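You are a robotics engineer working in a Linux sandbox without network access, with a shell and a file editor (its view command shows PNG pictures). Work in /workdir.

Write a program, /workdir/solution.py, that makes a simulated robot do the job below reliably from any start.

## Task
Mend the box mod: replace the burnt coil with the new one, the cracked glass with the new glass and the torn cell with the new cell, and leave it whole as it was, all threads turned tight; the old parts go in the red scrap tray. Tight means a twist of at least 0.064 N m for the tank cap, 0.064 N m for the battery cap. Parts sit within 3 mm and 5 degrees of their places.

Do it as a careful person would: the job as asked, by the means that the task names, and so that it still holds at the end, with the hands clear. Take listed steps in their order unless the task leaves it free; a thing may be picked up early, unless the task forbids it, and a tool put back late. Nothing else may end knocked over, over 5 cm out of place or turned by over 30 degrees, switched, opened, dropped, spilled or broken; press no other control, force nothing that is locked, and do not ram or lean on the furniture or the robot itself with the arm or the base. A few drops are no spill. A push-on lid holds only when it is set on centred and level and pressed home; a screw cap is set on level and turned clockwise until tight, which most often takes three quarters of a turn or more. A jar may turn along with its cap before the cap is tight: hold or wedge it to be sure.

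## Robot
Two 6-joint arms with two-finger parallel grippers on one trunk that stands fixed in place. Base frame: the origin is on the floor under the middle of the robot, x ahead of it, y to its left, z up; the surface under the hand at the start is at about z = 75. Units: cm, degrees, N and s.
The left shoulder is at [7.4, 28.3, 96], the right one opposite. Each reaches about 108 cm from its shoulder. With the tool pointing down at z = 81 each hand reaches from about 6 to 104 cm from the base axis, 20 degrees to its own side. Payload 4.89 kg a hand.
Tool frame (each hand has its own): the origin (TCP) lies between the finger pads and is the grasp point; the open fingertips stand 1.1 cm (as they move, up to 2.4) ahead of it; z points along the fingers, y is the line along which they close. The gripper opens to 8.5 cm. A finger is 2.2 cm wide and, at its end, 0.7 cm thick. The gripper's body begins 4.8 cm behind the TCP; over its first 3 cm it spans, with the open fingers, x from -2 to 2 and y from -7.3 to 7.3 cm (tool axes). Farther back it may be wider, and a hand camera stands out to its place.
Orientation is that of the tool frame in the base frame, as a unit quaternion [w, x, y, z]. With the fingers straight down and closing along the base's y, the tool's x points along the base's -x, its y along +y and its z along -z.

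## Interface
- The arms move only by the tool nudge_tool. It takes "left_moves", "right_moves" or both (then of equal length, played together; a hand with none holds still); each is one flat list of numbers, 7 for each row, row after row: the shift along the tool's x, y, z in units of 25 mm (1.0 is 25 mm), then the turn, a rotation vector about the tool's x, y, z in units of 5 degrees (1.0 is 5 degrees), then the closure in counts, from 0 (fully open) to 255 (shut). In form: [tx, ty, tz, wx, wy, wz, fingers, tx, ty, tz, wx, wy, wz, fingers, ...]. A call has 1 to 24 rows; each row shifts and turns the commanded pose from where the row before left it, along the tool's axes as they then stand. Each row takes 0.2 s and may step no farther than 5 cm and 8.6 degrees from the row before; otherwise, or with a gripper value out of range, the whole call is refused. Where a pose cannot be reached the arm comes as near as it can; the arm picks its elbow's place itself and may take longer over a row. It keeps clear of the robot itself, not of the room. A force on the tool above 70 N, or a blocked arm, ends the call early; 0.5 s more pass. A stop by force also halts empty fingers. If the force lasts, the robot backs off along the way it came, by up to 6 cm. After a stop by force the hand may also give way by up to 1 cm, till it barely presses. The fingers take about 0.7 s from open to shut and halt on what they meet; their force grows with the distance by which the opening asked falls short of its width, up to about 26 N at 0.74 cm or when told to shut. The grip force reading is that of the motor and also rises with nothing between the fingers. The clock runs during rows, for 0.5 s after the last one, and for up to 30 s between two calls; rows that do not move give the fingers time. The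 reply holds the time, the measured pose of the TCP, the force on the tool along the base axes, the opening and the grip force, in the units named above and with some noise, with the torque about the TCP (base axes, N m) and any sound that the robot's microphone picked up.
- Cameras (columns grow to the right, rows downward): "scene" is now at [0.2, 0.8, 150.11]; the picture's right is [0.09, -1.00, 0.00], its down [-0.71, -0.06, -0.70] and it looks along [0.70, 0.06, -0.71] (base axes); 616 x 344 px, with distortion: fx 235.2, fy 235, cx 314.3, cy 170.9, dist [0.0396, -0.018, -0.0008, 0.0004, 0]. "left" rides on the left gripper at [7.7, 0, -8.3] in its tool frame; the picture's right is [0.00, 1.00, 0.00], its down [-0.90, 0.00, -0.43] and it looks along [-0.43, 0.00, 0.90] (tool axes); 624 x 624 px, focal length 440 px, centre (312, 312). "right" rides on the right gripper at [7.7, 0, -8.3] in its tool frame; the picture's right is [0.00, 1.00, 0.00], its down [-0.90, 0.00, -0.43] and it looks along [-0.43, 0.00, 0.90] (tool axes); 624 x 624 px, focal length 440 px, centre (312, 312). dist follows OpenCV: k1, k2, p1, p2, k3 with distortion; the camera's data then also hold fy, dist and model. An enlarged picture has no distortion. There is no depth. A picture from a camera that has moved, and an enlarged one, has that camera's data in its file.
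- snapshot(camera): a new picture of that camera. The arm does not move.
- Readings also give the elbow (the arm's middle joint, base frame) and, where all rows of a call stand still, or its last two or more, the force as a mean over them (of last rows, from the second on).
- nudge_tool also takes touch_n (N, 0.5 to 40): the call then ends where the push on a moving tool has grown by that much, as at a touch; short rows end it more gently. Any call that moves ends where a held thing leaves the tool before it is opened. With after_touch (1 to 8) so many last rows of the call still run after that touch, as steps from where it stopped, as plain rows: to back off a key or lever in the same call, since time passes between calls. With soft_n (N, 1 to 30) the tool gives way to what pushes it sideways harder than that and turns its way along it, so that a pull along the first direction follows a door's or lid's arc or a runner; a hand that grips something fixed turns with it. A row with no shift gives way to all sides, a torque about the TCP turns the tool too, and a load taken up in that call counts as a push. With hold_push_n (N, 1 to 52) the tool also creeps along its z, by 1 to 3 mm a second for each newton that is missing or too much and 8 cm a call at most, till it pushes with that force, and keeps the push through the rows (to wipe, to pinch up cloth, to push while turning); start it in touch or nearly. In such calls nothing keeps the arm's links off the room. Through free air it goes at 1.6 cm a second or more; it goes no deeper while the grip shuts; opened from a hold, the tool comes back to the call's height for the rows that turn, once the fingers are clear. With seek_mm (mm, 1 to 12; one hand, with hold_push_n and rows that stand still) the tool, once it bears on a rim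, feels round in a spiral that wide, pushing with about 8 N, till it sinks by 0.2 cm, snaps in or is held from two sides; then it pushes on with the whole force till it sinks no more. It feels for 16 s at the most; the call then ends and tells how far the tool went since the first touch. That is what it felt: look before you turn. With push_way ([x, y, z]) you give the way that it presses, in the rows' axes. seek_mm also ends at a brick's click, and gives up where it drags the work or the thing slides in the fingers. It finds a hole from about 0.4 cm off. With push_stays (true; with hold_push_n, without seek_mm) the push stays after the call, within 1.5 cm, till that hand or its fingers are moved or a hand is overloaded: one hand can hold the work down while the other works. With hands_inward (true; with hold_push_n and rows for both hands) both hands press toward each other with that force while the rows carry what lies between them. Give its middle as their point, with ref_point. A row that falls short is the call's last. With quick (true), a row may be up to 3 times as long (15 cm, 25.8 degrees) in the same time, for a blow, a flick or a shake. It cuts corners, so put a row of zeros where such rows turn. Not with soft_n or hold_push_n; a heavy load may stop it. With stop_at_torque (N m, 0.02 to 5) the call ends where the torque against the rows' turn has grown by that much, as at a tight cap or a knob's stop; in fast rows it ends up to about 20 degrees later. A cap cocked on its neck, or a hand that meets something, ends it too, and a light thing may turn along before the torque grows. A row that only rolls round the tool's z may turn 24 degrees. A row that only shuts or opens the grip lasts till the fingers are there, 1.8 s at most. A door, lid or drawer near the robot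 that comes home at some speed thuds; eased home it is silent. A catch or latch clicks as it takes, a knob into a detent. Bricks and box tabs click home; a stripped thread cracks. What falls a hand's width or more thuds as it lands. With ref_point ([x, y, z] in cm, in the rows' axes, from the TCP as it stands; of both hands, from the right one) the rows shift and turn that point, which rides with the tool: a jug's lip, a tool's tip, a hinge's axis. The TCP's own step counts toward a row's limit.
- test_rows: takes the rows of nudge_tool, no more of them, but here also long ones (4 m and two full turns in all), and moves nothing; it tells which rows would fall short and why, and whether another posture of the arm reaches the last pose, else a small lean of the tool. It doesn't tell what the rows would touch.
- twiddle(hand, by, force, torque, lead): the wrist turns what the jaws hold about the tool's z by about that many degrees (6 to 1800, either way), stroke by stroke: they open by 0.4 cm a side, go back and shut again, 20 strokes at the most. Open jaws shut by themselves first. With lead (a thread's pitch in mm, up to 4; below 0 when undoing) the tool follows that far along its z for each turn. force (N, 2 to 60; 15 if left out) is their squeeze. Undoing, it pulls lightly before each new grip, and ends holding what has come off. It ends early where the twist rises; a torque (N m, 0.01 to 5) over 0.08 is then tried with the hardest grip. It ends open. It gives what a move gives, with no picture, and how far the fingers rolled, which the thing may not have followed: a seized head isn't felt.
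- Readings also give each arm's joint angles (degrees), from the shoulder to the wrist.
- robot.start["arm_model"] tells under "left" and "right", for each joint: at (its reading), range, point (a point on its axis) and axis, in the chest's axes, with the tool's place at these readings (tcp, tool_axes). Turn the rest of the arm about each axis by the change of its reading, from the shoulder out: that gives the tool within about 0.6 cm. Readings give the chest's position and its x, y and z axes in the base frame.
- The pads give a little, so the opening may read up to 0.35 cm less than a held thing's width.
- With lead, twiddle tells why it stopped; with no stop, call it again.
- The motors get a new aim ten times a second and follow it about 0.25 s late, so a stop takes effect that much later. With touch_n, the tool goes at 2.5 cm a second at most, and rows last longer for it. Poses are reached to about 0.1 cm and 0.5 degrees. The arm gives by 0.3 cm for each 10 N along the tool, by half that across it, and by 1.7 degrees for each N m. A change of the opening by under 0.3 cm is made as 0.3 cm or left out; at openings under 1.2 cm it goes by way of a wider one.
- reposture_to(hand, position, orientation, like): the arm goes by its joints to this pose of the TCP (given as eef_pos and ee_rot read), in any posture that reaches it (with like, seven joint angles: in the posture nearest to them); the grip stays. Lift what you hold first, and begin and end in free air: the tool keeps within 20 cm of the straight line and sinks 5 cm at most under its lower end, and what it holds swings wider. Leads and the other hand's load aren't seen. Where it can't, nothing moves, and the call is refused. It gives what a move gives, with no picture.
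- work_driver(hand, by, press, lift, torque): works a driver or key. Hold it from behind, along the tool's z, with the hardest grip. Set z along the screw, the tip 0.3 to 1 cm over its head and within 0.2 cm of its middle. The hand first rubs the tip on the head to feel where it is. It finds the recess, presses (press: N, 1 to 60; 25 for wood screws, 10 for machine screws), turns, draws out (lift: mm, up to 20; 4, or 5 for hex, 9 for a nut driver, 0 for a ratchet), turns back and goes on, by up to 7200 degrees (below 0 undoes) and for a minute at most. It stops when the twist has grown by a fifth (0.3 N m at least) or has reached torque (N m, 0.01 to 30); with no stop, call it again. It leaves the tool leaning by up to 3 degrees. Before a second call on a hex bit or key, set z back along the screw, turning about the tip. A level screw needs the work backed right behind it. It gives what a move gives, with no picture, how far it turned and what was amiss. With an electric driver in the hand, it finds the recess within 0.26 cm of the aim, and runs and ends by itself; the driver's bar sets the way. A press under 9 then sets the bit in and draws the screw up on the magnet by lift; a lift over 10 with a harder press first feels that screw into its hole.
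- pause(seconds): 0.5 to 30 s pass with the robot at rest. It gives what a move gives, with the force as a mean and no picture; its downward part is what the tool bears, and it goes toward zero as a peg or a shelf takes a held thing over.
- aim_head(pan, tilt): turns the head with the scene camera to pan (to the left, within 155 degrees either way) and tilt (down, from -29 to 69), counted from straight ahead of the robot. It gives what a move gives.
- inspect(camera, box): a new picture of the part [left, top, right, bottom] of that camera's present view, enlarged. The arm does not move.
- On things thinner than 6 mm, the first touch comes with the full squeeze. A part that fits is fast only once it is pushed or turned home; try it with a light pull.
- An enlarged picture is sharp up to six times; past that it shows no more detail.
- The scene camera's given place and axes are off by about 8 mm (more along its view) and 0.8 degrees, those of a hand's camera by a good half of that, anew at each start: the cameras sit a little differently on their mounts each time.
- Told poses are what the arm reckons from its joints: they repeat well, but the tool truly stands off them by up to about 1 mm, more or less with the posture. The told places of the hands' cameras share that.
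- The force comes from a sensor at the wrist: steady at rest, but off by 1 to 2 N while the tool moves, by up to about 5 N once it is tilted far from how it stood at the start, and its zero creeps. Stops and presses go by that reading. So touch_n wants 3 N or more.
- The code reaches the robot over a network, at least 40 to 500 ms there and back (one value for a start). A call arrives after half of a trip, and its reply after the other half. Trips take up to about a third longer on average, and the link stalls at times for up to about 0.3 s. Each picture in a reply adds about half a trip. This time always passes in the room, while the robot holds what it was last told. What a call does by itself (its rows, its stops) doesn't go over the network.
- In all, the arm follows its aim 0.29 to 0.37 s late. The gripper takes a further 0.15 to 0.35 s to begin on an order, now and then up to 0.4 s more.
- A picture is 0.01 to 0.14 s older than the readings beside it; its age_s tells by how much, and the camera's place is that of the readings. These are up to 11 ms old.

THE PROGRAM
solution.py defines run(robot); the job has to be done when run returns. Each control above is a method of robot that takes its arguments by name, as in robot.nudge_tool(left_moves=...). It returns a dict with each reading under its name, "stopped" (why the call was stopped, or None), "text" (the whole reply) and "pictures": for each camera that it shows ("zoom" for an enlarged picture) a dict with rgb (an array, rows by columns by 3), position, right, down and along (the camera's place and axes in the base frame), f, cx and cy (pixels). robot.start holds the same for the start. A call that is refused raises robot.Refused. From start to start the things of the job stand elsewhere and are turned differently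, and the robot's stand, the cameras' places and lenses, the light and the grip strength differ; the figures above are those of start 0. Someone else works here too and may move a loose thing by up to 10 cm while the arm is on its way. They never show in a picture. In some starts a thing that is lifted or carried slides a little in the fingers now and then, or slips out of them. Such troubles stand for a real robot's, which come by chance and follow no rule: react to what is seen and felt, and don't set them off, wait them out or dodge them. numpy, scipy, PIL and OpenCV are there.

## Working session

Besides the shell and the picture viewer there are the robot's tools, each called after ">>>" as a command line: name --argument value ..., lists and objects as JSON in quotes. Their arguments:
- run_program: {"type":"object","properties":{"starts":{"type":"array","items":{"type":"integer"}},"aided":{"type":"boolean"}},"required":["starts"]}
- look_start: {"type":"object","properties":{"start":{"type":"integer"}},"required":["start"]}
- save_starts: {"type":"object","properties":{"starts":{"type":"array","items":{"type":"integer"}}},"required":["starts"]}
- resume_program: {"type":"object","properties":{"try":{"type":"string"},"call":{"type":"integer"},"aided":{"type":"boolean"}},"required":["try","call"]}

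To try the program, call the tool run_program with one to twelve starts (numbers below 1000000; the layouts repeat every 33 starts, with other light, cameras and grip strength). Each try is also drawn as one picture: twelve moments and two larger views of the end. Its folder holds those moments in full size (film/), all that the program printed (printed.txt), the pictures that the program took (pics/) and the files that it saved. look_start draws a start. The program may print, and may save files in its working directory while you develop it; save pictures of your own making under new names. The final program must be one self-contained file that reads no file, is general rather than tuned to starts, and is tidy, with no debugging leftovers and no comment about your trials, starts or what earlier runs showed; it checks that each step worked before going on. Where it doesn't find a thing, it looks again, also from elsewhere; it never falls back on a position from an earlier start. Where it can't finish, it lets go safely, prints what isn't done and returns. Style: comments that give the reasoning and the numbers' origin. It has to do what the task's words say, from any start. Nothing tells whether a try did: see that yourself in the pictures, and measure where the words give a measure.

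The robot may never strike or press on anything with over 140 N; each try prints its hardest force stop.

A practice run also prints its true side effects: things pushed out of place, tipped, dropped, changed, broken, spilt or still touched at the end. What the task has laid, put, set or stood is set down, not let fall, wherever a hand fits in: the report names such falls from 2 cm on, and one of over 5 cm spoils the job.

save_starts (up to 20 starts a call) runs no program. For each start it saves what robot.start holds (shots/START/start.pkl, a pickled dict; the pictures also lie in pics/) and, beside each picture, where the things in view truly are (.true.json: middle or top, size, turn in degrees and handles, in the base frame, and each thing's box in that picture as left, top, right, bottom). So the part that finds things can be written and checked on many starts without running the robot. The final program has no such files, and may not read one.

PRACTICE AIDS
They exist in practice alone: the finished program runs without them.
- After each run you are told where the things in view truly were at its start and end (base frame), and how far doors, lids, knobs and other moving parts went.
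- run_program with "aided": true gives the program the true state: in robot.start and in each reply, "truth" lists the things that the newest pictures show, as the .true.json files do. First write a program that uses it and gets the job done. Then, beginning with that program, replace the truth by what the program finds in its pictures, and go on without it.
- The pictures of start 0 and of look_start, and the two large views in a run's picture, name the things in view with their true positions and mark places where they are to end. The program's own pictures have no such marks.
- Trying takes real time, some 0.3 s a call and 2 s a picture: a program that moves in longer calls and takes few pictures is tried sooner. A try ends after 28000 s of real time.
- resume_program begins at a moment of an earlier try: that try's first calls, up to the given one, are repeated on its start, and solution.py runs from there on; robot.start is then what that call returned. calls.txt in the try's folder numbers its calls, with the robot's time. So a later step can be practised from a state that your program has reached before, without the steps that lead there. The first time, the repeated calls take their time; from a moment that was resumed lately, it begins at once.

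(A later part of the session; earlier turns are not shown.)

```bash
cd /workdir; cat src/60_looking.py src/70_handling.py
```

```text
# ---------------------------------------------------------------- looking

def spiral(centre, spacing, rings):
    """The centre, then rings of points about `spacing` apart round it."""
    return [centre + spacing * ring * heading(angle)
            for ring in range(rings + 1) for angle in np.linspace(0, 360, max(1, 6 * ring), endpoint=False)]


def slide_onto(views, shape, pose, spread, blur):
    """The level shift of a pose, within `spread`, that the pictures bear out best."""
    steps = np.arange(-spread, spread + 0.01, 2 * blur)
    shifts = grid(steps, steps, [0])
    score = sum(likeness(views, shape, pose, blur, shifts)) - 0.02 * np.linalg.norm(shifts, axis=1)
    return pose.shifted(shifts[np.argmax(score)])


def shows(views, shape, pose, found):
    """Whether a fit is the part: true ones find half their edges and their colour, false ones under 0.4."""
    paint = likeness(views, shape, pose, 0.03)[1][0]
    return found > 0.3 and paint > 0.3 and found + paint > 0.9


class Lookout(Bench):
    def glance(self, arm, point, radius, subject=()):
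        """A picture from where the hand is; what is known to stand in the way is noted with it."""
        view = arm.view(point, radius)
        view.arm, view.screens = arm, self.screens(arm, view.tool, subject)
        return view

    def look(self, point, radius, subject=(), beside=None):
        """A picture from above, by the arm and from the side that show the point best.

        With `beside`, the same arm looks from 30 degrees or more beside that view, which gives depth."""
        probes = point + np.r_[circle(0, 0.7 * radius, 1)[0], np.zeros((2, 3))]
        busy = [beside.arm] if beside else [arm for arm in self.arms if arm.part]
        options = []
        for arm in busy or self.arms:
            outline = self.outline(arm)
            for yaw in range(-150, 151, 15):
                # The point comes to lie a little ahead of the fingers, in the middle of the picture.
                over = Pose(point - 3.3 * heading(yaw), downward(yaw))
                pose = self.lifted(arm, over, outline, max(LOOKOUT, 2 * radius))
                camera = pose @ arm.mount
                seen = camera.inverse() @ probes
                seen = (np.abs(seen[:, :2]) < 0.68 * seen[:, 2:]).all(1)
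                seen &= ~hidden(probes, camera.p, self.screens(arm, pose, subject))
                cost = (30 * (1 - seen.mean()) + abs(yaw) / 60 + flat(pose.p - over.p) / 3
                        + np.linalg.norm(arm.pose.p - pose.p) / 25 + np.linalg.norm(arm.pose.x - pose.x))
                if beside:
                    cost += max(0, 30 - angle_between(camera.p - point, beside.camera.p - point))
                if arm.reaches(pose):
                    options.append((cost, arm, pose))
        _, arm, pose = min(options, key=lambda option: option[0])
        self.travel(arm, pose)
        if not arm.part and arm.asked < OPEN:
            arm.fingers(OPEN)
        return self.glance(arm, point, radius, subject)

    def look_twice(self, point, radius, subject):
        first = self.look(point, radius, subject)
        return [first, self.look(point, radius, subject, first)]

    def overview(self, pan):
        """The head camera's picture of the table at arm's length; good to about 4 cm."""
        for arm in self.arms:
            self.park(arm)
        self.arms[0].note(self.robot.aim_head(pan=pan, tilt=42))
        picture = self.robot.inspect(camera="scene", box=[188, 104, 428, 240])["pictures"]["zoom"]
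        axes = np.array([picture["right"], picture["down"], picture["along"]]).T
        return View(picture, Pose(picture["position"], axes))

    def calibrate(self, arm, x):
        """Both pads have to show against a plain ground: the bare table in front of the work."""
        for side, yaw in ((35, 90), (20, 90), (30, 135)):
            self.travel(arm, Pose((x, side * arm.side, self.table + 19), downward(yaw * arm.side)))
            if arm.calibrate() > 0.75:
                return
        raise Trouble(f"the {arm.name} camera does not make out its fingers")

    def survey(self):
        """Finds the mod by its teal body, and beside it the holder, the tray and the new parts."""
        calibrated = False
        for pan in (0, 30, -30):
            scene = self.overview(pan)
            # The card behind the work shows teal too, but out of the arms' reach.
            for rough in [p for _, p in patches(scene, "teal", 2.5, self.table + 6.5) if flat(p) < 105][:2]:
                for arm in [] if calibrated else self.arms:
                    self.calibrate(arm, rough[0] - 19)
                calibrated = True
                if self.find_mod(rough):
                    for block in (TRAY, HOLDER):
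                        near = [p for _, p in patches(scene, block.colour, 4.5, self.table + 1.5) if flat(p - rough) < 38]
                        self.find_block(block, (near or [rough])[0])
                    for part in (self.new_cell, self.new_glass, self.new_coil):
                        part.lose(self.blocks[HOLDER].p)
                        self.find(part)
                    return
        raise Trouble("the mod was not found")

    # The mod.

    def mod_model(self):
        model = Assembly(self.mod_members(), BODY.solids(Pose()))
        return model, [BODY] + [shape for shape, _ in model.members]

    def find_mod(self, rough):
        model, subject = self.mod_model()
        for _, body in patches(self.look(rough, 12, subject), "teal", 2.5, self.table + 6.5)[:1]:
            views = self.look_twice(body + 2.5 * Z, 7, subject)
            for yaw in sorted(range(-176, 181, 8), key=abs):
                mod = slide_onto(views, model, Pose(body - 6.5 * Z, turn(Z, yaw)), 2.6, 0.1)
                mod, found = fit_edges(views, model.edges, mod, (0.3, 0.3, 0.3, 0, 0, 3), (0.4, 0.2, 0.1, 0.06, 0.04))
                if found > 0.4:
                    self.mod, self.table = mod, mod.p[2]
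                    return True
        return False

    def check_mod(self, view):
        """Measures the mod again from close by, which also takes out the arm's own error in that posture."""
        model, subject = self.mod_model()
        view.screens = self.screens(view.arm, view.tool, subject)
        mod = slide_onto([view], model, self.mod, 0.3, 0.04)
        mod, found = fit_edges([view], model.edges, mod, (0.1, 0.1, 0, 0, 0, 0.5), (0.08, 0.05, 0.04, 0.03))
        if found > 0.25:
            self.mod = mod
            return
        if not any(self.find_mod(point + 6.5 * Z) for point in spiral(self.mod.p, 12, 1)):
            raise Trouble("the mod was lost from sight")
        raise Mishap("the mod was not where it had been")

    # Holder and tray.

    def fit_block(self, block, view, pose):
        pose, found = fit_edges([view], block.edges, pose, (0.5, 0.5, 0, 0, 0, 4), (0.7, 0.4, 0.2, 0.1))
        inner = (pose @ (view.visible(block.edges, pose) * (0.93, 0.93, 1))).reshape(-1, 3)
        if found < 0.5 or view.sample(colour_map(view, block.colour), view.project(inner)).mean() < 0.6:
            return False
        self.blocks[block] = pose
        return True

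    def find_block(self, block, around):
        """Takes the rectangle round the largest patch of its colour, and fits its top edges from there."""
        for point in spiral(np.array([around[0], around[1], self.table + 1.5]), 14, 2):
            for _ in range(3):
                view = self.look(point, 12, [block])
                mask = np.uint8(colour_map(view, block.colour) > 0.5)
                outlines = cv2.findContours(mask, cv2.RETR_EXTERNAL, cv2.CHAIN_APPROX_NONE)[0]
                outline = max(outlines, key=cv2.contourArea, default=None)
                if outline is None or cv2.contourArea(outline) < 10 * view.scale(point) ** 2:
                    break
                rim = view.on_level(outline[:, 0], self.table + block.high)
                middle, sides, yaw = cv2.minAreaRect(np.float32(rim[:, :2]))
                pose = Pose((*middle, self.table), turn(Z, yaw + 90 * (sides[0] > sides[1])))
                if np.abs(np.sort(sides) - (2 * block.x, 2 * block.y)).max() < 1.5 and self.fit_block(block, view, pose):
                    return
                point = pose.p + 1.5 * Z
        raise Trouble(f"the {'scrap tray' if block is TRAY else 'parts holder'} was not found")

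    # Loose parts.

    def note_pose(self, part, pose):
        """Glass has no top; a tilt of under 3 degrees is the fit's, as the part rests on a flat."""
        if part.shape.hollow and pose.z[2] < 0:
            pose = pose @ FLIP
        resting = np.sign(pose.z[2]) * Z if abs(pose.z[2]) > 0.7 else pose.z * (1, 1, 0)
        if angle_between(pose.z, resting) < 3:
            pose = Pose(pose.p, turn(swing(pose.z, resting), 1) @ pose.R)
        part.pose = pose

    def identify(self, part, point):
        """Looks closely at a place from two sides; tells whether the part is there."""
        shape = part.shape
        views = self.look_twice(point, shape.half + 2.5, [shape])
        point = min([p for _, p in patches(views[0], shape.colour, 1.3, point[2])] or [point], key=lambda p: flat(p - point))
        pose, found = search(views, shape, point, 1.6, self.levels(point))
        if not shows(views, shape, pose, found):
            return False
        if part is self.new_coil and ports_show(views, pose @ FLIP) > ports_show(views, pose):
            pose = pose @ FLIP
        self.note_pose(part, pose)
        return True

    def find(self, part):
        """Searches outward from where the part was last, trying each patch of its colour."""
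        tried = []
        for tile in spiral(np.array([*part.last_place[:2], self.table + 1.5]), 15, 2):
            view = self.look(tile, 12)
            if part.shape.colour == TRAY.colour:
                view.screens += Block.solids(TRAY, self.blocks[TRAY])
            for _, point in patches(view, part.shape.colour, 1.3, self.table + 2)[:3]:
                if all(flat(point - other) > 1.5 for other in tried):
                    if self.identify(part, point):
                        return
                    tried.append(point)
        raise Trouble(f"the {part.name} was not found")

    def check_part(self, part, arm):
        """A last look from right above, at the height where the part is known to rest."""
        shape, pose = part.shape, part.pose
        view = self.glance(arm, pose.p, shape.half + 2, [shape])
        pose = slide_onto([view], shape, pose, 0.8, 0.05)
        pose, found = fit_edges([view], shape.edges, pose, (0.1, 0.1, 0.02, 1, 1, 3 * flat(pose.z)), (0.1, 0.06, 0.04, 0.03))
        if not shows([view], shape, pose, found):
            part.lose(part.pose.p)
            raise Mishap(f"the {part.name} is not where it was")
        self.note_pose(part, pose)

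    def check_hold(self, part, view):
        """Measures how a part sits in the fingers: it can slide along the pads and swing between them."""
        view.screens = gripper(view.tool, part.arm.opening, whole=False)
        tool, pose = view.tool, view.tool @ part.held
        trials = grid(np.arange(-0.4, 0.41, 0.1), np.arange(-0.3, 1.5, 0.1), np.arange(-30, 31, 5))
        shifts = trials[:, :1] * tool.x + trials[:, 1:2] * tool.z
        turns = Rotation.from_rotvec(trials[:, 2:] * tool.y, degrees=True).as_matrix()
        score = sum(likeness([view], part.shape, pose, 0.05, shifts, turns))
        best = np.argmax(score - 0.15 * np.tanh(np.linalg.norm(trials / (0.5, 1, 20), axis=1)))
        pose = Pose(pose.p + shifts[best], turns[best] @ pose.R)
        pose, found = fit_edges([view], part.shape.edges, pose, (0.05, 0, 0.05, 0, 2, 0), (0.08, 0.05, 0.04, 0.03), tool.R)
        if found > 0.25:
            part.held = tool.inverse() @ pose


# ---------------------------------------------------------------- taking up and setting down
# A grip is the tool's pose in the part's axes: downward(spin, tilt) with the closing line square
# to the part's axis.  Tilt 0 comes from its top, 90 from its side, 180 from its foot.

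SPARE = 0.55                    # room between the part and each open finger
UPRIGHT, LYING, INVERTED = (0,), (90, -90), (180,)      # turns of a set down part against the upright
LEANS = -42, 56                 # beyond these the camera or the wrist comes down on the table


def make_grip(part, spin, tilt, gap=0.12):
    R, tip = downward(spin, tilt), tip_ahead(part.width)
    along = np.cos(np.radians(tilt))
    if abs(along) > 0.85:
        # From an end, the pads lap over it by the part's depth.
        return Pose(np.sign(along) * (part.shape.half - part.depth / 2) * Z - (tip - part.depth / 2) * R[:, 2], R)
    # From the side, the pads' deepest corner stops `gap` short of the far side, so that it clears the
    # table when the part lies; the other corner stays 0.3 or more over it when the part stands.
    past_axis = part.shape.radius - gap - PAD * abs(along)
    return Pose(past_axis * unit(R[:, 2] * (1, 1, 0)) - 0.2 * along * Z - tip * R[:, 2], R)


def tilt_of(held):
    return bearing([-held.z[2], held.z[0]])


class Handler(Lookout):
    def station_yaw(self):
        """At the mod the fingers close across it, and the camera looks over the lower station."""
        return bearing(self.mod.y)

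    def grips(self, part):
        """Ways to hold a part as it now rests, each with a cost for being awkward."""
        pose = self.place_of(part)
        if part.seated:
            return [(0, make_grip(part, self.station_yaw() - bearing(pose.x), 0))]
        if abs(pose.z[2]) > 0.7:
            return [(abs(lean) / 8, make_grip(part, spin, lean + 180 * (pose.z[2] < 0)))
                    for spin, lean in grid(range(0, 360, 15), (0, 10, -10, 22, -22, -40, 50))]
        # A roll about the part's axis gains reach; the finger on the low side then needs more room.
        up, outside = bearing(pose.R.T @ Z), part.shape.radius + SPARE + 0.7
        return [(abs(abs(tilt) - 90) / 8 + abs(roll) / 2,
                 make_grip(part, up + roll + 180 * (tilt < 0), tilt, 0.12 + outside * np.sin(np.radians(abs(roll)))))
                for tilt, roll in grid([side * (90 + lean) for side in (1, -1) for lean in (0, 12, 25, 38, 50, -12, -25, -38, -50)],
                                       (0, 5, -5, 10, -10))]

    def room(self, arm, pose, outline, solids, rise):
        """How far a hand keeps from other things at a pose and on its way up; below zero where it can't be had."""
        lean = np.degrees(np.arcsin(np.clip(pose.x[2], -1, 1)))
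        if not (pose.z[2] < 0 and LEANS[0] < lean < LEANS[1] and arm.reaches(pose.raised(rise))):
            return -1
        # The joints' housings are 6 in radius; things behind the work stand up to 10 high.
        if (arm.wrist(pose)[:, 2] < self.table + np.where(arm.wrist(pose)[:, 0] > self.mod.p[0] + 6, 18, 9)).any():
            return -1
        way_up = [pose.raised(0.25)] + [arm.drawn_in(pose.raised(height)) for height in (rise + 3, rise + 7)]
        return min(clearance(np.concatenate([step @ outline for step in way_up]), solids),
                   clearance(arm.wrist(pose), solids) - 6.5)

    def strain(self, arm, pose):
        stretch, roll = arm.posture(pose)
        return max(0, stretch - 76) + abs(roll) / 60

    def choose_grip(self, part, aims):
        """The easiest arm and grip that lead to the first aim that can be had at all."""
        pose, solids = self.place_of(part), self.solids([part.shape])
        options = [(cost + self.strain(arm, pose @ grip) + np.linalg.norm(arm.pose.p - pose.p) / 25, arm, grip)
                   for cost, grip in self.grips(part) for arm in self.arms if arm.reaches(pose @ grip)]
        outline = self.outline(self.arms[0], part.width + 2 * SPARE)
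        rise = part.way_out + 0.4 if part.seated else 2.0
        roomy = []
        for cost, arm, grip in options:
            room = self.room(arm, pose @ grip, outline, solids, rise)
            if room > 0.12:
                eye = arm.drawn_in((pose @ grip).raised(4)) @ arm.mount.p
                roomy.append((cost + 12 * max(0, 1 - room) + 8 * hidden(pose.p[None], eye, solids)[0] * (not part.seated), arm, grip))
        roomy.sort(key=lambda option: option[0])
        for aim in aims:
            hopeless = set()
            for _, arm, grip in roomy:
                kind = arm.name, round(tilt_of(grip.inverse()))
                if kind not in hopeless and aim(part, arm, grip.inverse()):
                    return arm, grip
                hopeless.add(kind)
        raise Trouble(f"no hand can get at the {part.name}")

    # Aims: each gives the tool's pose at which a held part has arrived, or None.

    def on_mod(self, part, arm, held):
        """Only a part that hangs straight and well within the pads is put on the mod."""
        slid = held.p - make_grip(part, 0, 0).inverse().p
        if abs(tilt_of(held)) > 5 or abs(slid[0]) > 0.4 or not -0.35 < slid[2] < 0.5:
            return None
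        R = downward(self.station_yaw(), tilt_of(held))
        pose = Pose((self.mod @ part.home).p - R @ held.p, R)
        return pose if arm.reaches(pose.raised(part.way_out + 0.4)) else None

    def on_spots(self, spots, attitudes, elbow_room):
        """An aim: at rest on one of the spots, the earlier the better, and `elbow_room` from other things."""
        def aim(part, arm, held):
            solids, outline = self.solids([part.shape]), self.outline(arm, part.width + 2 * SPARE)
            options = []
            for attitude in attitudes:
                lean, lying = wrap(tilt_of(held) - attitude), attitude in LYING
                height = part.shape.radius if lying else part.shape.half
                tips = Box(Pose(R=downward(0, lean)), (-PAD, 0, 0), (PAD, 0, tip_ahead(part.width))).points(5)
                if not LEANS[0] < lean < LEANS[1] or tips[:, 2].min() < (downward(0, lean) @ held.p)[2] - height - 0.05:
                    continue
                for order, spot in enumerate(spots):
                    if clearance(spot + (0.5 + height) * Z, solids) < part.shape.radius + elbow_room:
                        continue
                    # Laid crosswise, a part can be taken up again with the hand leaning to either side.
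                    for yaw in (90, -90) if lying else range(-165, 180, 15):
                        R = downward(yaw, lean)
                        pose = Pose(spot + height * Z - R @ held.p, R)
                        options.append((order / 2 + abs(lean) / 10 + self.strain(arm, pose)
                                        + np.linalg.norm(arm.pose.x - pose.x), pose))
            options.sort(key=lambda option: option[0])
            return next((pose for _, pose in options if self.room(arm, pose, outline, solids, 3.0) > 0.5), None)
        return aim

    def in_front(self, attitudes, side=1):
        """An aim: on the bare table in front of the mod, where both arms reach."""
        spots = [self.mod.p + (-x, y, 0) for x, y in grid((14, 18, 22), range(-20, 21, 4))]
        spots = [spot for spot in spots if all(arm.reaches(Pose(spot + 17 * Z, downward(0))) for arm in self.arms)]
        spots.sort(key=lambda spot: flat(spot - self.mod.p - (-16, 7 * side, 0)))
        return self.on_spots(spots, attitudes, 6.0)

    def in_tray(self, part, arm, held):
        spots = [self.blocks[TRAY] @ (x, y, TRAY_FLOOR) for x, y in grid((0, 1.5, -1.5), (3.6, -3.6, 0, 1.8, -1.8))]
        return self.on_spots(spots, UPRIGHT + INVERTED + LYING, 0.7)(part, arm, held)

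    # The moves themselves.

    def close_on(self, part, aims):
        """Brings a hand round a part and closes it."""
        if not (part.seated or part.pose):
            self.find(part)
        arm, grip = self.choose_grip(part, aims)
        pose = self.place_of(part)
        top = max(solid.points(9)[:, 2].max() for solid in part.shape.solids(pose))
        opening = part.width + 2 * SPARE
        rise = top + 1.5 - ((pose @ grip) @ self.outline(arm, opening))[:, 2].min()
        self.travel(arm, arm.drawn_in((pose @ grip).raised(rise)))
        arm.fingers(opening)
        if part.seated:
            self.check_mod(self.glance(arm, (pose.p[0], pose.p[1], top), 4))
        else:
            self.check_part(part, arm)
        pose = self.place_of(part)
        goal = pose @ grip
        arm.move(arm.drawn_in(goal.raised(rise - 1.2)))
        if arm.move(goal, step=0.2, touch_n=4):
            blocked = arm.pose.p[2] > goal.p[2] + 0.35
            arm.move(arm.pose.raised(rise if blocked else 0.2))
            if blocked:
                if not part.seated:
                    part.lose(pose.p)
                raise Mishap(f"the fingers met something over the {part.name}")
        arm.settle(Pose((*goal.p[:2], arm.pose.p[2]), goal.R))
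        self.unloaded = arm.rest()[0]
        arm.fingers(part.squeeze)
        # The jaws draw the part into their middle plane.
        held = arm.pose.inverse() @ pose
        part.held = Pose(held.p * (1, 0, 1), downward(0, tilt_of(held)).T)
        part.arm, arm.part, part.pose = arm, part, None
        self.check_grip(arm)

    def lift(self, part, rise):
        """Straight up and clear, then a look at how the part hangs."""
        arm = part.arm
        arm.move(arm.pose.raised(rise), step=0.4, touch_n=15)
        part.seated = False
        self.check_grip(arm)
        self.check_hold(part, arm.view(self.place_of(part).p, part.shape.half + 1.5))

    def let_go(self, part):
        """Opens and rises straight up till the fingers are clear of the part's top."""
        arm, pose = part.arm, self.place_of(part)
        part.arm = arm.part = None
        arm.fingers(part.width + 2 * SPARE)
        top = max(solid.points(9)[:, 2].max() for solid in part.shape.solids(pose))
        clear = arm.pose.raised(top + 0.5 - (arm.pose @ self.outline(arm))[:, 2].min())
        arm.move(arm.drawn_in(clear), arm.drawn_in(clear.raised(1.5)), step=1.0)
        return pose

    def set_down(self, part, aims):
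        """Sets a held part down by touch at the first aim that can be had."""
        arm = part.arm

        def choose():
            for aim in aims:
                pose = aim(part, arm, part.held)
                if pose:
                    return aim, pose
            raise Trouble(f"there is no room to set the {part.name} down")

        aim, goal = choose()
        for _ in range(4):
            self.travel(arm, arm.drawn_in(goal.raised(5 if aim == self.in_tray else 3)))
            view = self.glance(arm, self.place_of(part).p, 12 if aim == self.in_tray else part.shape.half + 1.5, [TRAY])
            if aim == self.in_tray and not self.fit_block(TRAY, view, self.blocks[TRAY]):
                self.find_block(TRAY, self.blocks[TRAY].p)
            self.check_hold(part, view)
            planned, (aim, goal) = goal, choose()
            if flat(goal.p - planned.p) < 1.5 and angle_between(goal.x, planned.x) < 10:
                break
        else:
            self.travel(arm, arm.drawn_in(goal.raised(3)))
        arm.move(goal.raised(1.0), step=0.5, touch_n=4) or arm.move(goal.raised(-0.8), step=0.12, touch_n=3)
        self.check_grip(arm)
        # The part now rests on what was under the spot, whatever it has slid in the fingers.
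        height = (goal @ part.held).p[2]
        pose = self.let_go(part)
        self.note_pose(part, Pose((*pose.p[:2], height), pose.R))
```

```bash
cd /workdir; cat src/80_job.py dev/rec.py; cat build.sh; ls runs | tail -5
```

```text
# ---------------------------------------------------------------- the job

THREAD = 720        # both caps come off, and are home again, after two turns
TIGHT = 0.1         # half as much again as the 0.064 asked; the pads slip from about 0.15 on


class Mender(Handler):
    def persist(self, step, part):
        """Repeats a step, each time from the state that things are in, until it tells that it is done."""
        for _ in range(12):
            try:
                if step(part):
                    return
            except Mishap as mishap:
                print(f"Trying again: {mishap}.")
        raise Trouble(f"too many tries with the {part.name}")

    # Threads.

    def swing_room(self, arm, cap):
        """The tool's yaws between which the open fingers turn round a cap without meeting anything."""
        outline = self.outline(arm, cap.width + 0.8)
        solids = self.solids([part.shape for part in self.parts if part.home.p[1] == cap.home.p[1]])

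        def free(yaw):
            pose = Pose(arm.pose.p, downward(yaw))
            return abs(arm.posture(pose)[1]) < 168 and clearance(pose @ outline, solids) > 0.45

        low, high = (self.station_yaw() + way * len(list(itertools.takewhile(free, self.station_yaw() + way * np.arange(1, 16))))
                     for way in (-5, 5))
        if high - low < 30:
            raise Trouble(f"the fingers have no room to turn the {cap.name}")
        return low, high

    def regrip(self, cap, yaw, lift=0.0):
        """Opens, turns back to a yaw and grips the cap again on its axis."""
        arm = cap.arm
        pose = Pose((self.mod @ cap.home @ make_grip(cap, 0, 0)).raised(lift).p, downward(yaw))
        arm.fingers(cap.width + 0.8)
        arm.move(pose)
        arm.settle(pose, 0.05)
        arm.fingers(0)
        self.check_grip(arm)

    def roll(self, arm, degrees, step, **stops):
        """Turns the hand clockwise about its own axis; returns how far it went and whether it was stopped."""
        before, count = bearing(arm.pose.y), int(np.ceil(abs(degrees) / step))
        stopped = arm.rows([[0, 0, 0, 0, 0, degrees / count]] * count, **stops)
        return wrap(before - bearing(arm.pose.y)), stopped

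    def comes_free(self, arm, rise):
        """Pulls a little.  If the mod (2.5 N) comes along, it is set back in its cradle."""
        start = arm.pose
        arm.move(start.raised(rise), step=0.15, touch_n=15)
        if arm.rest()[0] - self.unloaded > -1.3:
            return True
        arm.move(start, step=0.15, touch_n=8)
        return False

    def unscrew(self, cap):
        arm = cap.arm
        low, high = self.swing_room(arm, cap)
        turned = 0
        for _ in range(int(2 * THREAD / (high - low))):
            self.regrip(cap, low, 0.2 * min(1, turned / THREAD))
            turned -= self.roll(arm, low - high, 15)[0]
            if turned > THREAD + 20 and self.comes_free(arm, 0.5):
                return
        raise Trouble(f"the {cap.name} does not come off")

    def screw(self, cap):
        """Turns a cap on under a light push until the twist, measured at rest, is well over what is asked."""
        arm = cap.arm
        low, high = self.swing_room(arm, cap)
        turned = 0
        for _ in range(int(2 * THREAD / (high - low))):
            self.regrip(cap, high, 0.2 * max(0, 1 - turned / THREAD))
            idle = arm.rest()[1]
            near_end = turned + high - low > THREAD - 60
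            went, stopped = self.roll(arm, high - low, 7 if near_end else 15, hold_push_n=3, stop_at_torque=TIGHT)
            turned += went
            twist = arm.rest()[1] - idle
            if twist > 0.9 * TIGHT:
                print(f"The {cap.name} is tight: {twist:.2f} N m after {turned:.0f} degrees.")
                return
        raise Mishap(f"the {cap.name} does not get tight")

    # Off the mod and onto it.

    def take(self, part, aims):
        if part.arm:
            return
        self.close_on(part, aims)
        arm, start = part.arm, part.arm.pose
        if not part.seated:
            return self.lift(part, 2.0)
        if part in (self.tank_cap, self.battery_cap):
            self.unscrew(part)
        elif not self.comes_free(arm, min(1.2, part.way_out + 0.2)):
            self.let_go(part)
            raise Mishap(f"the {part.name} holds fast")
        self.lift(part, start.p[2] + part.way_out + 0.4 - arm.pose.p[2])

    def lower_onto_mod(self, part, rests_high):
        """Lowers a held part till it is `rests_high` or less over its place; on a rim it feels for the hole."""
        arm = part.arm
        self.travel(arm, arm.drawn_in(self.on_mod(part, arm, part.held).raised(part.way_out + 3)))
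        mouth = (self.mod @ part.home).p + (part.way_out - part.shape.half) * Z
        view = self.glance(arm, (mouth + self.place_of(part).p) / 2, 4.5)
        self.check_hold(part, view)
        self.check_mod(view)
        goal = self.on_mod(part, arm, part.held)
        if not goal:
            raise Mishap(f"the {part.name} has slid in the fingers")
        arm.move(goal.raised(part.way_out + 0.4), step=0.5, touch_n=5)
        arm.settle(goal.raised(part.way_out + 0.4))
        arm.move(goal.raised(-0.4), step=0.12, touch_n=3)
        if arm.pose.p[2] - goal.p[2] > rests_high + 0.1:
            arm.rows([[0] * 6] * 3, hold_push_n=7, seek_mm=3)
        self.check_grip(arm)
        if arm.pose.p[2] - goal.p[2] > rests_high + 0.3:
            arm.move(goal.raised(part.way_out + 0.4), step=0.4)
            raise Mishap(f"the {part.name} does not go in")
        part.seated = True

    def press_coil(self, arm):
        """The coil takes about 15 N, more than the pads carry: the shut fingertips press it till it clicks."""
        top = (self.mod @ self.new_coil.home).p + self.new_coil.shape.half * Z
        touching = Pose(top + tip_ahead(0) * Z, arm.pose.R)
        arm.fingers(0)
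        arm.move(touching.raised(0.7))
        for force in (20, 28, 36):
            if "snap" not in arm.heard:
                arm.move(touching.raised(-1.5), step=0.08, touch_n=force)
                arm.move(touching.raised(0.7), step=0.4)
        if "snap" not in arm.heard:
            raise Trouble("the new coil does not click in")

    # The steps; each returns True once it is done.

    def set_aside(self, cap):
        if cap.seated or cap.arm:
            aims = [self.in_front(UPRIGHT, -1), self.in_front(LYING + INVERTED, -1)]
            self.take(cap, aims)
            self.set_down(cap, aims)
        return True

    def scrap(self, part):
        if not (part.seated or part.arm or part.pose):
            self.find(part)
        if part.pose and TRAY.covers(self.blocks[TRAY], part.pose.p, -TRAY.WALL):
            return True
        aims = [self.in_tray, self.in_front(UPRIGHT + INVERTED + LYING, -1)]
        self.take(part, aims)
        arm = part.arm
        self.set_down(part, aims)
        self.check_part(part, arm)
        return False

    def fit(self, part):
        aims = [self.in_front(UPRIGHT + INVERTED if part.shape.hollow else UPRIGHT), self.in_front(LYING)]
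        self.take(part, [self.on_mod] + aims)
        arm = part.arm
        if not self.on_mod(part, arm, part.held):
            self.set_down(part, aims)
            return False
        arm.heard = ""
        is_cap = part in (self.tank_cap, self.battery_cap)
        self.lower_onto_mod(part, 0.25 if is_cap else 0.1 if part is self.new_coil else 0.0)
        if is_cap:
            self.screw(part)
        self.let_go(part)
        if part is self.new_coil:
            self.press_coil(arm)
        return True

    def steps(self):
        return [("take off the tank cap", self.set_aside, self.tank_cap),
                ("scrap the cracked glass", self.scrap, self.old_glass),
                ("scrap the burnt coil", self.scrap, self.old_coil),
                ("fit the new coil", self.fit, self.new_coil),
                ("fit the new glass", self.fit, self.new_glass),
                ("screw on the tank cap", self.fit, self.tank_cap),
                ("take off the battery cap", self.set_aside, self.battery_cap),
                ("scrap the torn cell", self.scrap, self.old_cell),
                ("fit the new cell", self.fit, self.new_cell),
                ("screw on the battery cap", self.fit, self.battery_cap)]

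    def withdraw(self):
        for arm in self.arms:
            self.park(arm)


def run(robot):
    mender = Mender(robot)
    steps = mender.steps()
    try:
        mender.survey()
        while steps:
            mender.persist(*steps[0][1:])
            steps.pop(0)
        print("The mod is mended.")
    except (Trouble, robot.Refused) as trouble:
        print(f"Stopped: {trouble}. Not done: {', '.join(step[0] for step in steps)}.")
    mender.withdraw()


# ---- dev recorder
import pickle as _pickle, time as _time, traceback as _tb, functools as _ft
np.set_printoptions(precision=2,suppress=True,linewidth=220)
_LOG=open('log.txt','w'); _D=[0]; _R=[None]; _M=[None]
def _log(*a):
    print('%4d'%(_R[0].n if _R[0] else 0),' '*_D[0],*a,file=_LOG,flush=True)
def _f(a):
    if isinstance(a,Pose): return 'P%s z%s'%(np.round(a.p,2),np.round(a.z,2))
    if isinstance(a,(Part,Arm)): return a.name
    if isinstance(a,np.ndarray): return str(np.round(a,2))
    if isinstance(a,(bool,np.bool_)): return str(bool(a))
    if isinstance(a,(float,np.floating)): return '%.2f'%a
    if isinstance(a,(int,str)) or a is None: return str(a)
    if isinstance(a,View): return 'v%d'%getattr(a,'index',-1)
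    if isinstance(a,(tuple,list)): return '('+' '.join(filter(None,map(_f,a)))+')' if len(a)<5 else ''
    return ''
class _Dog(BaseException): pass
_CAP=1500; _T0=[_time.time()]
class Rec:
    def __init__(s,robot):
        s._r=robot; s.start=robot.start; s.Refused=robot.Refused; s.n=0; s.truth={}; s.views=[]; s.npic=0; s._t(robot.start); s.t=0; _R[0]=s; s.last=dict(robot.start)
    def _t(s,r):
        T=r.get('truth')
        if T:
            for t in (T['things'] if isinstance(T,dict) else T):
                if 'centre' in t:
                    o=s.truth.get(t['name'])
                    if o and (np.linalg.norm(np.subtract(o['centre'],t['centre']))>.35): _log('TRUTH',t['name'],t['centre'],'yaw',t.get('yaw'),'tilt',t.get('tilt'))
                    s.truth[t['name']]=t
    def __getattr__(s,name):
        def f(**k):
            if s.n>_CAP or _time.time()-_T0[0]>1500: raise _Dog()
            r=getattr(s._r,name)(**k); s.n+=1; s._t(r); s.t=r.get('time_s',s.t)
            if name in('inspect','snapshot'): s.npic+=1
            elif name=='nudge_tool':
                h='left' if 'left_moves' in k else 'right'; st={a:b for a,b in k.items() if not a.endswith('moves')}
                extra=[l[:110] for l in r['text'].split('\n') if not l.startswith(('stopped','time_s','left_','right_','chest','head pan','left joints','right joints','truth'))]
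                _log('.',h[0],len(k[h+'_moves'])//7,' '.join('%s=%s'%(a[:6],b) for a,b in st.items()),r[h+'_eef_pos'],'F',r[h+'_contact_force'],'Tz',r[h+'_ft_torque'][2],'w',r[h+'_grip_width'],r[h+'_grasp_force'],('STOP '+r['stopped'].split(': ',1)[-1][:60]) if r['stopped'] else '',*extra)
            return r
        return f
_view=Arm.view
def _rec_view(self,point,radius):
    v=_view(self,point,radius); R=self.robot; M=_M[0]
    R.views.append(dict(i=R.npic-1,n=R.n,hand=self.name,f=v.f,cx=v.centre[0],cy=v.centre[1],cam=(v.camera.p,v.camera.R),tool=(v.tool.p,v.tool.R),w=self.opening,point=np.array(point),radius=radius,tag=_TAG[-1] if _TAG else '',truth={k:(t['centre'],t.get('yaw'),t.get('tilt')) for k,t in R.truth.items()},
      mod=M.mod and (M.mod.p,M.mod.R),blocks={b.colour:(p.p,p.R) for b,p in M.blocks.items()},parts={p.name:(p.seated,p.pose and (p.pose.p,p.pose.R),p.arm and (p.held.p,p.held.R)) for p in M.parts},fits=[]))
    v.index=len(R.views)-1
    return v
Arm.view=_rec_view
_TAG=[]
def _wrap(cls,name,tag=False):
    fn=getattr(cls,name)
    def w(self,*a,**k):
        _log(name,*filter(None,map(_f,a))); _D[0]+=1
        if tag: _TAG.append(name+' '+' '.join(x.name for x in a if isinstance(x,Part)))
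        t=_time.process_time()
        try: r=fn(self,*a,**k)
        except Trouble as e: _log('!!',repr(e)); raise
        finally:
            _D[0]-=1
            if tag: _TAG.pop()
        x=''
        if name=='check_hold': x='held %s tilt %.1f'%(a[0].held.p,tilt_of(a[0].held))
        if name in('check_mod','find_mod') and self.mod: x='%s yaw %.1f'%(self.mod.p,bearing(self.mod.x))
        if name in('check_part','identify') and a[0].pose: x=_f(a[0].pose)
        if name=='choose_grip': x='tilt %.0f %s'%(tilt_of(r[1].inverse()),_f(self.place_of(a[0])@r[1])); r_=r[0]
        else: r_=r
        if name=='close_on': x='held %s'%a[0].held.p
        if r_ is not None or x: _log('=',name,_f(r_),x,'(%.0fs)'%(_time.process_time()-t) if _time.process_time()-t>5 else '')
        return r
    setattr(cls,name,w)
for _n in 'find_mod find_block identify find check_part close_on lift set_down lower_onto_mod final_check'.split():
    if hasattr(Mender,_n): _wrap(Mender,_n,True)
for _n in 'check_mod check_hold fit_block choose_grip let_go swing_room comes_free unscrew screw press_coil set_aside scrap fit roll'.split():
    if hasattr(Mender,_n): _wrap(Mender,_n)
_fit=fit_edges
def fit_edges(views,model,pose,doubt,spans,axes=np.eye(3)):
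    p,f=_fit(views,model,pose,doubt,spans,axes); sh=getattr(model,'__self__',None)
    _log('fit',_f(views),'found %.2f'%f,'moved',p.p-pose.p,('paint %.2f'%likeness(views,sh,p,.03)[1][0]) if isinstance(sh,Shape) else '')
    for v in views:
        if hasattr(v,'index'):
            pts=v.visible(model,p); _R[0].views[v.index]['fits'].append((v.project(p@pts).reshape(-1,2).astype(np.float32) if len(pts) else np.zeros((0,2)),f,(p.p,p.R)))
    return p,f
_init=Bench.__init__
def _rec_init(self,robot): _init(self,robot); _M[0]=self
Bench.__init__=_rec_init
_run=run
def run(robot):
    robot=Rec(robot); t=_time.process_time(); _T0[0]=_time.time()
    try:
        import signal
        def _bark(*a): raise _Dog()
        signal.signal(signal.SIGALRM,_bark); signal.alarm(1600)
    except Exception as e: print('no alarm',e)
    try: _run(robot)
    except BaseException: print(_tb.format_exc()[-1500:])
    finally:
        _pickle.dump(robot.views,open('views.pkl','wb')); print('calls',robot.n,'pictures',robot.npic,'time %.0f'%robot.t,'cpu %.0f'%(_time.process_time()-t),'wall %.0f'%(_time.time()-_T0[0])); _LOG.close()
#!/bin/bash
# ./build.sh -> final program; ./build.sh dev -> with the recorder
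cd /workdir; cat src/*.py > solution.py; [ "$1" = dev ] && cat dev/rec.py >> solution.py
python3 -m py_compile solution.py && wc -l solution.py
021_start17
021_start18
021_start19
022_start0
023_start0
```

```bash
cd /workdir; awk '$1>=272 && $1<=335' runs/023_start0/log.txt | grep -v TRUTH | cut -c1-190; cat runs/023_start0/printed.txt | tail -20
```

```text
 272    . l 1  [74.76, 4.64, 89.9] F [-0.4, 0.2, 0.1] Tz 0.0 w 3.37 0.0 
 273    . l 1  [74.9, 4.67, 90.13] F [-0.4, -0.2, -0.1] Tz 0.0 w 3.37 0.1 
 274    . l 1  [74.78, 4.64, 89.93] F [-0.3, -0.2, 0.2] Tz 0.0 w 3.37 0.0 
 275    . l 1  [74.79, 4.66, 89.93] F [0.1, 0.6, 0.0] Tz 0.0 w 2.48 25.6 
 276    roll left 130.00 15
 277     . l 9 hold_p=3 stop_a=0.1 [74.81, 4.65, 89.89] F [-0.1, 0.0, 2.9] Tz 0.01 w 2.48 25.8 
 277    = roll (130.25 False)  
 279    . l 1  [74.79, 4.66, 89.79] F [-0.6, 0.0, 0.2] Tz 0.01 w 3.37 0.0 
 280    . l 17  [74.79, 4.64, 89.79] F [-0.2, 0.0, -0.1] Tz 0.0 w 3.37 0.0 
 281    . l 1  [74.91, 4.73, 90.05] F [0.1, -0.3, -0.1] Tz -0.01 w 3.37 0.1 
 282    . l 1  [74.77, 4.62, 89.92] F [-0.1, -0.3, 0.2] Tz 0.0 w 3.37 0.0 
 283    . l 1  [74.79, 4.63, 89.98] F [0.0, 0.0, 0.2] Tz 0.0 w 3.37 0.2 
 284    . l 1  [74.91, 4.71, 89.9] F [-0.2, -0.1, 0.4] Tz -0.01 w 3.37 0.0 
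 285    . l 1  [74.9, 4.67, 89.93] F [-0.4, -0.9, 0.5] Tz 0.0 w 2.52 26.1 
 286    roll left 130.00 7
 287     . l 19 hold_p=3 stop_a=0.1 [74.83, 4.64, 89.9] F [-0.7, -0.2, 0.5] Tz -0.11 w 2.52 25.6 STOP the torque grew by the amount asked; the commanded pose is n
 287    = roll (62.34 True)  
 289    . l 1  [74.83, 4.64, 89.9] F [-0.5, 0.0, -0.1] Tz 0.01 w 3.29 0.1 
 290    . l 8  [74.82, 4.63, 89.85] F [-0.3, 0.2, 0.0] Tz 0.01 w 3.29 0.0 
 291    . l 1  [74.83, 4.64, 89.85] F [-0.1, 0.7, 0.0] Tz 0.01 w 2.52 25.9 
 292    roll left 130.00 7
 293     . l 19 hold_p=3 stop_a=0.1 [74.83, 4.64, 89.83] F [-0.7, 0.5, 0.4] Tz -0.13 w 2.52 25.9 STOP the torque grew by the amount asked; the commanded pose is n
 293    = roll (3.73 True)  
 295    . l 1  [74.83, 4.64, 89.83] F [-0.4, 0.3, 0.1] Tz -0.01 w 3.29 0.0 
 296    . l 1  [74.83, 4.64, 89.83] F [-0.4, -0.2, 0.0] Tz -0.01 w 3.29 0.0 
 297    . l 1  [74.83, 4.65, 89.84] F [-0.2, 0.4, 0.1] Tz 0.0 w 2.52 25.8 
 298    roll left 130.00 7
 299     . l 19 hold_p=3 stop_a=0.1 [74.84, 4.63, 89.82] F [-0.3, 0.5, 0.2] Tz -0.12 w 2.48 26.0 STOP the torque grew by the amount asked; the commanded pose is n
 299    = roll (4.13 True)  
 301    . l 1  [74.84, 4.63, 89.82] F [-0.3, 0.0, -0.2] Tz 0.0 w 3.37 0.0 
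 302    . l 1  [74.84, 4.63, 89.82] F [-0.2, -0.2, -0.1] Tz -0.01 w 3.37 0.1 
 303    . l 1  [74.84, 4.64, 89.83] F [-0.2, 0.4, 0.2] Tz -0.01 w 2.52 25.9 
 304    roll left 130.00 7
 305     . l 19 hold_p=3 stop_a=0.1 [74.84, 4.64, 89.83] F [-0.8, 0.2, 0.3] Tz -0.12 w 2.52 25.5 STOP the torque grew by the amount asked; the commanded pose is n
 305    = roll (2.75 True)  
 307    . l 1  [74.84, 4.64, 89.83] F [-0.2, -0.1, -0.1] Tz 0.0 w 3.29 0.1 
 308    . l 1  [74.84, 4.63, 89.83] F [-0.4, 0.0, 0.0] Tz 0.01 w 3.29 0.0 
 309    . l 1  [74.84, 4.64, 89.84] F [-0.3, 0.4, 0.1] Tz 0.01 w 2.52 25.8 
 310    roll left 130.00 7
 311     . l 19 hold_p=3 stop_a=0.1 [74.84, 4.63, 89.82] F [-0.5, 0.2, 0.2] Tz -0.11 w 2.48 25.7 STOP the torque grew by the amount asked; the commanded pose is n
 311    = roll (5.94 True)  
 313    . l 1  [74.84, 4.63, 89.82] F [-0.3, -0.2, 0.1] Tz 0.0 w 3.37 0.1 
 314    . l 1  [74.84, 4.63, 89.82] F [-0.2, 0.2, -0.1] Tz 0.0 w 3.37 0.1 
 315    . l 1  [74.84, 4.64, 89.83] F [0.0, 0.8, 0.2] Tz -0.01 w 2.52 25.3 
 316    roll left 130.00 7
 317     . l 19 hold_p=3 stop_a=0.1 [74.84, 4.63, 89.81] F [-0.6, 0.4, 0.2] Tz -0.12 w 2.48 26.3 STOP the torque grew by the amount asked; the commanded pose is n
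 317    = roll (4.96 True)  
 318    !! Mishap('the tank cap does not get tight')
 318   !! Mishap('the tank cap does not get tight')
 318  fit tank cap
 318   lower_onto_mod tank cap 0.25
 319    . l 9  [74.86, 4.62, 94.2] F [-0.2, 0.1, -3.0] Tz -0.01 w 2.48 25.9 
 321    check_hold tank cap v37
 321     fit (v37) found 0.51 moved [-0.    0.02 -0.01] paint 0.90
 321    = check_hold None held [-0.13 -0.    1.83] tilt 4.7 
 321    check_mod v37
 321     fit (v37) found 0.18 moved [-0.   -0.01  0.  ] 
 321     find_mod [74.83  2.76 81.54]
 322      . l 12  [71.69, 1.97, 102.81] F [-0.3, 0.2, -2.8] Tz -0.01 w 2.48 26.2 
 325      . l 4  [72.36, 4.94, 95.83] F [-0.1, -0.2, -2.5] Tz -0.02 w 2.48 26.1 
 328      . l 12  [74.86, 1.8, 95.82] F [-0.5, 0.0, -2.6] Tz 0.01 w 2.48 25.8 
 330      fit (v39 v40) found 0.23 moved [-0.06 -0.02  0.04] 
 330      fit (v39 v40) found 0.22 moved [-0.07 -0.06  0.16] 
 330      fit (v39 v40) found 0.24 moved [ 0.02  0.03 -0.09] 
 330      fit (v39 v40) found 0.25 moved [ 0.03  0.01 -0.11] 
 330      fit (v39 v40) found 0.22 moved [-0.03 -0.01  0.03] 
 330      fit (v39 v40) found 0.20 moved [ 0.04  0.   -0.04] 
 330      fit (v39 v40) found 0.19 moved [ 0.05  0.03 -0.09] 
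 330      fit (v39 v40) found 0.20 moved [-0.03 -0.02  0.1 ] 
 330      fit (v39 v40) found 0.23 moved [ 0.03 -0.   -0.04] 
 330      fit (v39 v40) found 0.21 moved [ 0.1   0.02 -0.18] 
 330      fit (v39 v40) found 0.24 moved [ 0.16  0.1  -0.24] 
 330      fit (v39 v40) found 0.26 moved [-0.05 -0.07  0.08] 
 330      fit (v39 v40) found 0.24 moved [-0.02  0.03  0.14] 
 330      fit (v39 v40) found 0.24 moved [ 0.06 -0.01 -0.  ] 
 330      fit (v39 v40) found 0.22 moved [ 0.11  0.03 -0.18] 
 330      fit (v39 v40) found 0.21 moved [-0.01  0.   -0.01] 
 330      fit (v39 v40) found 0.24 moved [ 0.05  0.05 -0.06] 
 330      fit (v39 v40) found 0.26 moved [ 0.03 -0.01 -0.01] 
 330      fit (v39 v40) found 0.25 moved [-0.04 -0.05  0.21] 
 330      fit (v39 v40) found 0.23 moved [0.01 0.06 0.01] 
 330      fit (v39 v40) found 0.20 moved [0.01 0.01 0.02] 
 330      fit (v39 v40) found 0.22 moved [ 0.   -0.01 -0.02] 
 330      fit (v39 v40) found 0.21 moved [0.04 0.03 0.01] 
 330      fit (v39 v40) found 0.23 moved [ 0.03  0.05 -0.09] 
 330      fit (v39 v40) found 0.24 moved [0.05 0.04 0.  ] 
 330      fit (v39 v40) found 0.22 moved [ 0.1   0.07 -0.13] 
 330      fit (v39 v40) found 0.19 moved [-0.04  0.01  0.15] 
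 330      fit (v39 v40) found 0.23 moved [ 0.03  0.05 -0.07] 
 330      fit (v39 v40) found 0.20 moved [-0.06  0.01  0.02] 
 330      fit (v39 v40) found 0.23 moved [ 0.05  0.05 -0.17] 
 330      fit (v39 v40) found 0.19 moved [ 0.    0.03 -0.08] 
 330      fit (v39 v40) found 0.22 moved [-0.04 -0.03  0.09] 
 330      fit (v39 v40) found 0.20 moved [ 0.01  0.04 -0.06] 
 330      fit (v39 v40) found 0.23 moved [-0.01  0.    0.16] 
 330      fit (v39 v40) found 0.19 moved [-0.01 -0.03  0.05] 
 330      fit (v39 v40) found 0.23 moved [ 0.02  0.03 -0.07] 
 330      fit (v39 v40) found 0.23 moved [-0.05 -0.01  0.03] 
 330      fit (v39 v40) found 0.26 moved [ 0.03 -0.01  0.03] 
 330      fit (v39 v40) found 0.18 moved [ 0.04  0.04 -0.05] 
 330      fit (v39 v40) found 0.29 moved [ 0.01 -0.04  0.02] 
 330      fit (v39 v40) found 0.26 moved [ 0.08  0.08 -0.13] 
 330      fit (v39 v40) found 0.17 moved [ 0.11  0.05 -0.12] 
 330      fit (v39 v40) found 0.22 moved [-0.    0.05 -0.03] 
 330      fit (v39 v40) found 0.26 moved [ 0.08  0.05 -0.1 ] 
 330      fit (v39 v40) found 0.29 moved [-0.   -0.    0.02] 
 330     = find_mod False [74.83  2.76 75.04] yaw -0.2 (15s)
 330     find_mod [86.83  2.76 81.54]
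 331      . l 8  [81.85, 2.23, 102.82] F [-0.3, 0.1, -2.7] Tz 0.01 w 2.48 26.1 
 334      . l 6  [82.23, 6.56, 95.83] F [-0.5, -0.2, -2.8] Tz 0.01 w 2.48 25.9 
Trying again: the tank cap does not get tight.
Stopped: the mod was lost from sight. Not done: screw on the tank cap, take off the battery cap, scrap the torn cell, fit the new cell, screw on the battery cap.
calls 385 pictures 64 time 778 cpu 127 wall 493
```

```bash
cd /workdir; ls runs; grep -l "stop_at_torque" dev/*.py; cat dev/base.py | head -70
```

```text
002_start0
003_start0
004_start0
006_start0
007_start0
008_start0
009_start0
010_start0
011_start0
012_start0
013_start0
014_start0
015_start0
016_start0
016_start1
016_start132
016_start3
016_start33
016_start5
016_start66
016_start99
017_start0
018_start1
018_start33
018_start66
018_start99
019_start1
020_start10
020_start2
020_start3
020_start33
020_start4
020_start5
020_start6
020_start7
020_start8
020_start9
021_start11
021_start12
021_start13
021_start14
021_start15
021_start16
021_start17
021_start18
021_start19
022_start0
023_start0
import numpy as np
from scipy.spatial.transform import Rotation as Rot
D=np.diag([-1.,1,-1])
Ry=lambda a:Rot.from_euler('y',a,degrees=True).as_matrix()
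Rz=lambda a:Rot.from_euler('z',a,degrees=True).as_matrix()
Rx=lambda a:Rot.from_euler('x',a,degrees=True).as_matrix()
def cnt(w): return float(np.clip(255*(1-w/8.5),0,255))
class B:
    watch=()
    def __init__(s,robot):
        s.rb=robot; s.r=robot.start; s.g={h:cnt(s.r[h+'_grip_width']) if s.r[h+'_grasp_force']<5 else 255 for h in('left','right')}
    def pose(s,h):
        q=s.r[h+'_ee_rot']; return np.array(s.r[h+'_eef_pos'],float), Rot.from_quat([q[1],q[2],q[3],q[0]]).as_matrix()
    def show(s,h,tag=''):
        r=s.r
        extra=[l for l in r['text'].split('\n') if not l.startswith(('stopped','time_s','left_','right_','chest','head pan','left joints','right joints','truth'))]
        p,R=s.pose(h)
        print(tag,h[0],'t',r['time_s'],r[h+'_eef_pos'],'rv',np.round(Rot.from_matrix(R@D.T).as_rotvec(degrees=True),1),'F',r[h+'_contact_force'],'T',r[h+'_ft_torque'],'w',r[h+'_grip_width'],'gf',r[h+'_grasp_force'],(r['stopped'] or '')[:90],extra)
    def rows(s,h,rows,tag='',**k):
        s.r=s.rb.nudge_tool(**{h+'_moves':[float(x) for x in rows]},**k); s.show(h,tag); return s.r
    def go(s,h,p,R=None,step=4.5,tag='go',**k):
        p0,R0=s.pose(h); R1=R0 if R is None else R; p1=np.array(p,float)
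        rv=Rot.from_matrix(R0.T@R1).as_rotvec()
        n=int(max(1,np.ceil(np.linalg.norm(p1-p0)/step),np.ceil(np.degrees(np.linalg.norm(rv))/8)))
        out=[];R=R0
        for i in range(n):
            out+=list(R.T@(p1-p0)/n/2.5)+list(np.degrees(rv)/n/5)+[s.g[h]]
            R=R@Rot.from_rotvec(rv/n).as_matrix()
        for i in range(0,n,24):
            s.rows(h,out[7*i:7*i+168],tag,**k)
            if s.r['stopped']: break
    def fine(s,h,p,R=None):
        s.go(h,p,R); s.go(h,p,R,tag='fine')
    def rel(s,h,d,**k): s.go(h,s.pose(h)[0]+d,**k)
    def grip(s,h,g):
        s.g[h]=g; s.rows(h,[0]*6+[g],'grip'); s.rows(h,([0]*6+[g])*2,'grip')
    def call(s,name,h=None,**k):
        s.r=getattr(s.rb,name)(**({'hand':h} if h and name!='pause' else {}),**k); s.show(h or 'left',name); return s.r
    def snap(s,c):
        r=s.rb.snapshot(camera=c); s.tr(r); return r['pictures'][c]
    def zoom(s,c,box):
        r=s.rb.inspect(camera=c,box=box); return r['pictures']['zoom']
    def zoom_at(s,h,P,half=70):
        p,R=s.pose(h); c=p+R@[7.7,0,-8.3]; v=R.T@(np.array(P)-c)
        z=v@[-.43,0,.9]; u=312+440*v[1]/z; w=312+440*(v@[-.9,0,-.43])/z
        u=np.clip(u,half,624-half); w=np.clip(w,half,624-half)
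        return s.zoom(h,[int(u-half),int(w-half),int(u+half),int(w+half)])
    def tr(s,r):
        T=r.get('truth')
        if T:
            for t in (T['things'] if isinstance(T,dict) else T):
                if any(k in t['name'] for k in s.watch) and 'centre' in t:
                    print('      ',t['name'],t['centre'],t.get('size'),t.get('yaw'),t.get('tilt'),t.get('foot_top_z'))
    def exact(s,h,p,Q):
        show=s.show; s.show=lambda *a:None; p=np.array(p,float)
        s.go(h,p,Q)
        for i in range(4):
            if np.linalg.norm((s.pose(h)[0]-p)[:2])<0.025: break
            s.go(h,p+np.array([0,0,.2])*(i%2==0))
        s.show=show
```

```bash
cd /workdir; for f in $(grep -l "torque" dev/e*.py); do echo "== $f"; cat $f; done | cut -c1-220 | head -120; sed -n 280,292p runs/023_start0/calls.txt | cut -c1-260
```

```text
== dev/e8.py
def run(robot):
    b=B(robot); R='right'; L='left'
    T=np.array([74.8,4.7,0]); Z=np.array([0,0,1.]); C=np.array([74.8,0.9,0]); X=np.array([1.,0,0])
    show=b.show; q=lambda *a:None
    Q=Rz(90)@D; b.watch=('tank cap',)
    b.show=q
    b.go(L,[64,22,95],Rz(-50)@Ry(-45)@D);b.grip(L,0); b.go(L,[66,18,90],Rz(-55)@Ry(-45)@D)
    b.grip(R,cnt(3.8)); b.go(R,[62.1,-8,90],Q); b.zoom_at(R,[62.1,-8,77],52); b.exact(R,[62.1,-8,78.7],Q); b.grip(R,255)
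    b.go(R,[62.1,-8,93]); Q=Rz(150)@D; b.go(R,T+Z*93,Q); b.zoom_at(R,T+Z*90,110); b.exact(R,T+Z*91.5,Q); b.show=show
    b.go(R,T+Z*89.5,step=0.1,touch_n=3); b.zoom_at(L,T+Z*87,50); b.snap(L)
    tot=0
    for k in range(8):
        for j in range(4 if k<4 else 8):
            d=36 if k<4 else 18
            b.rows(R,[0,0,0.15/2.5*d/360/3,0,0,d/15,255]*3+[0,0,0,0,0,0,255]*2,'turn %d'%(tot+d)); tot+=d
            if b.r['right_ft_torque'][2]>0.08: b.snap(L); b.zoom_at(L,T+Z*87,50); return
        b.snap(L); b.show=q; z=b.pose(R)[0][2]
        b.grip(R,cnt(3.3)); b.exact(R,T+Z*z,Q); b.grip(R,255); b.show=show
280 525.6 s nudge_tool
281 526.6 s nudge_tool
282 527.7 s nudge_tool
283 528.8 s nudge_tool
284 529.9 s nudge_tool
285 531.4 s nudge_tool
286 532.7 s pause
287 535.7 s nudge_tool
288 537.0 s pause
289 538.5 s nudge_tool
290 541.0 s nudge_tool
291 542.5 s nudge_tool
292 543.8 s pause
```

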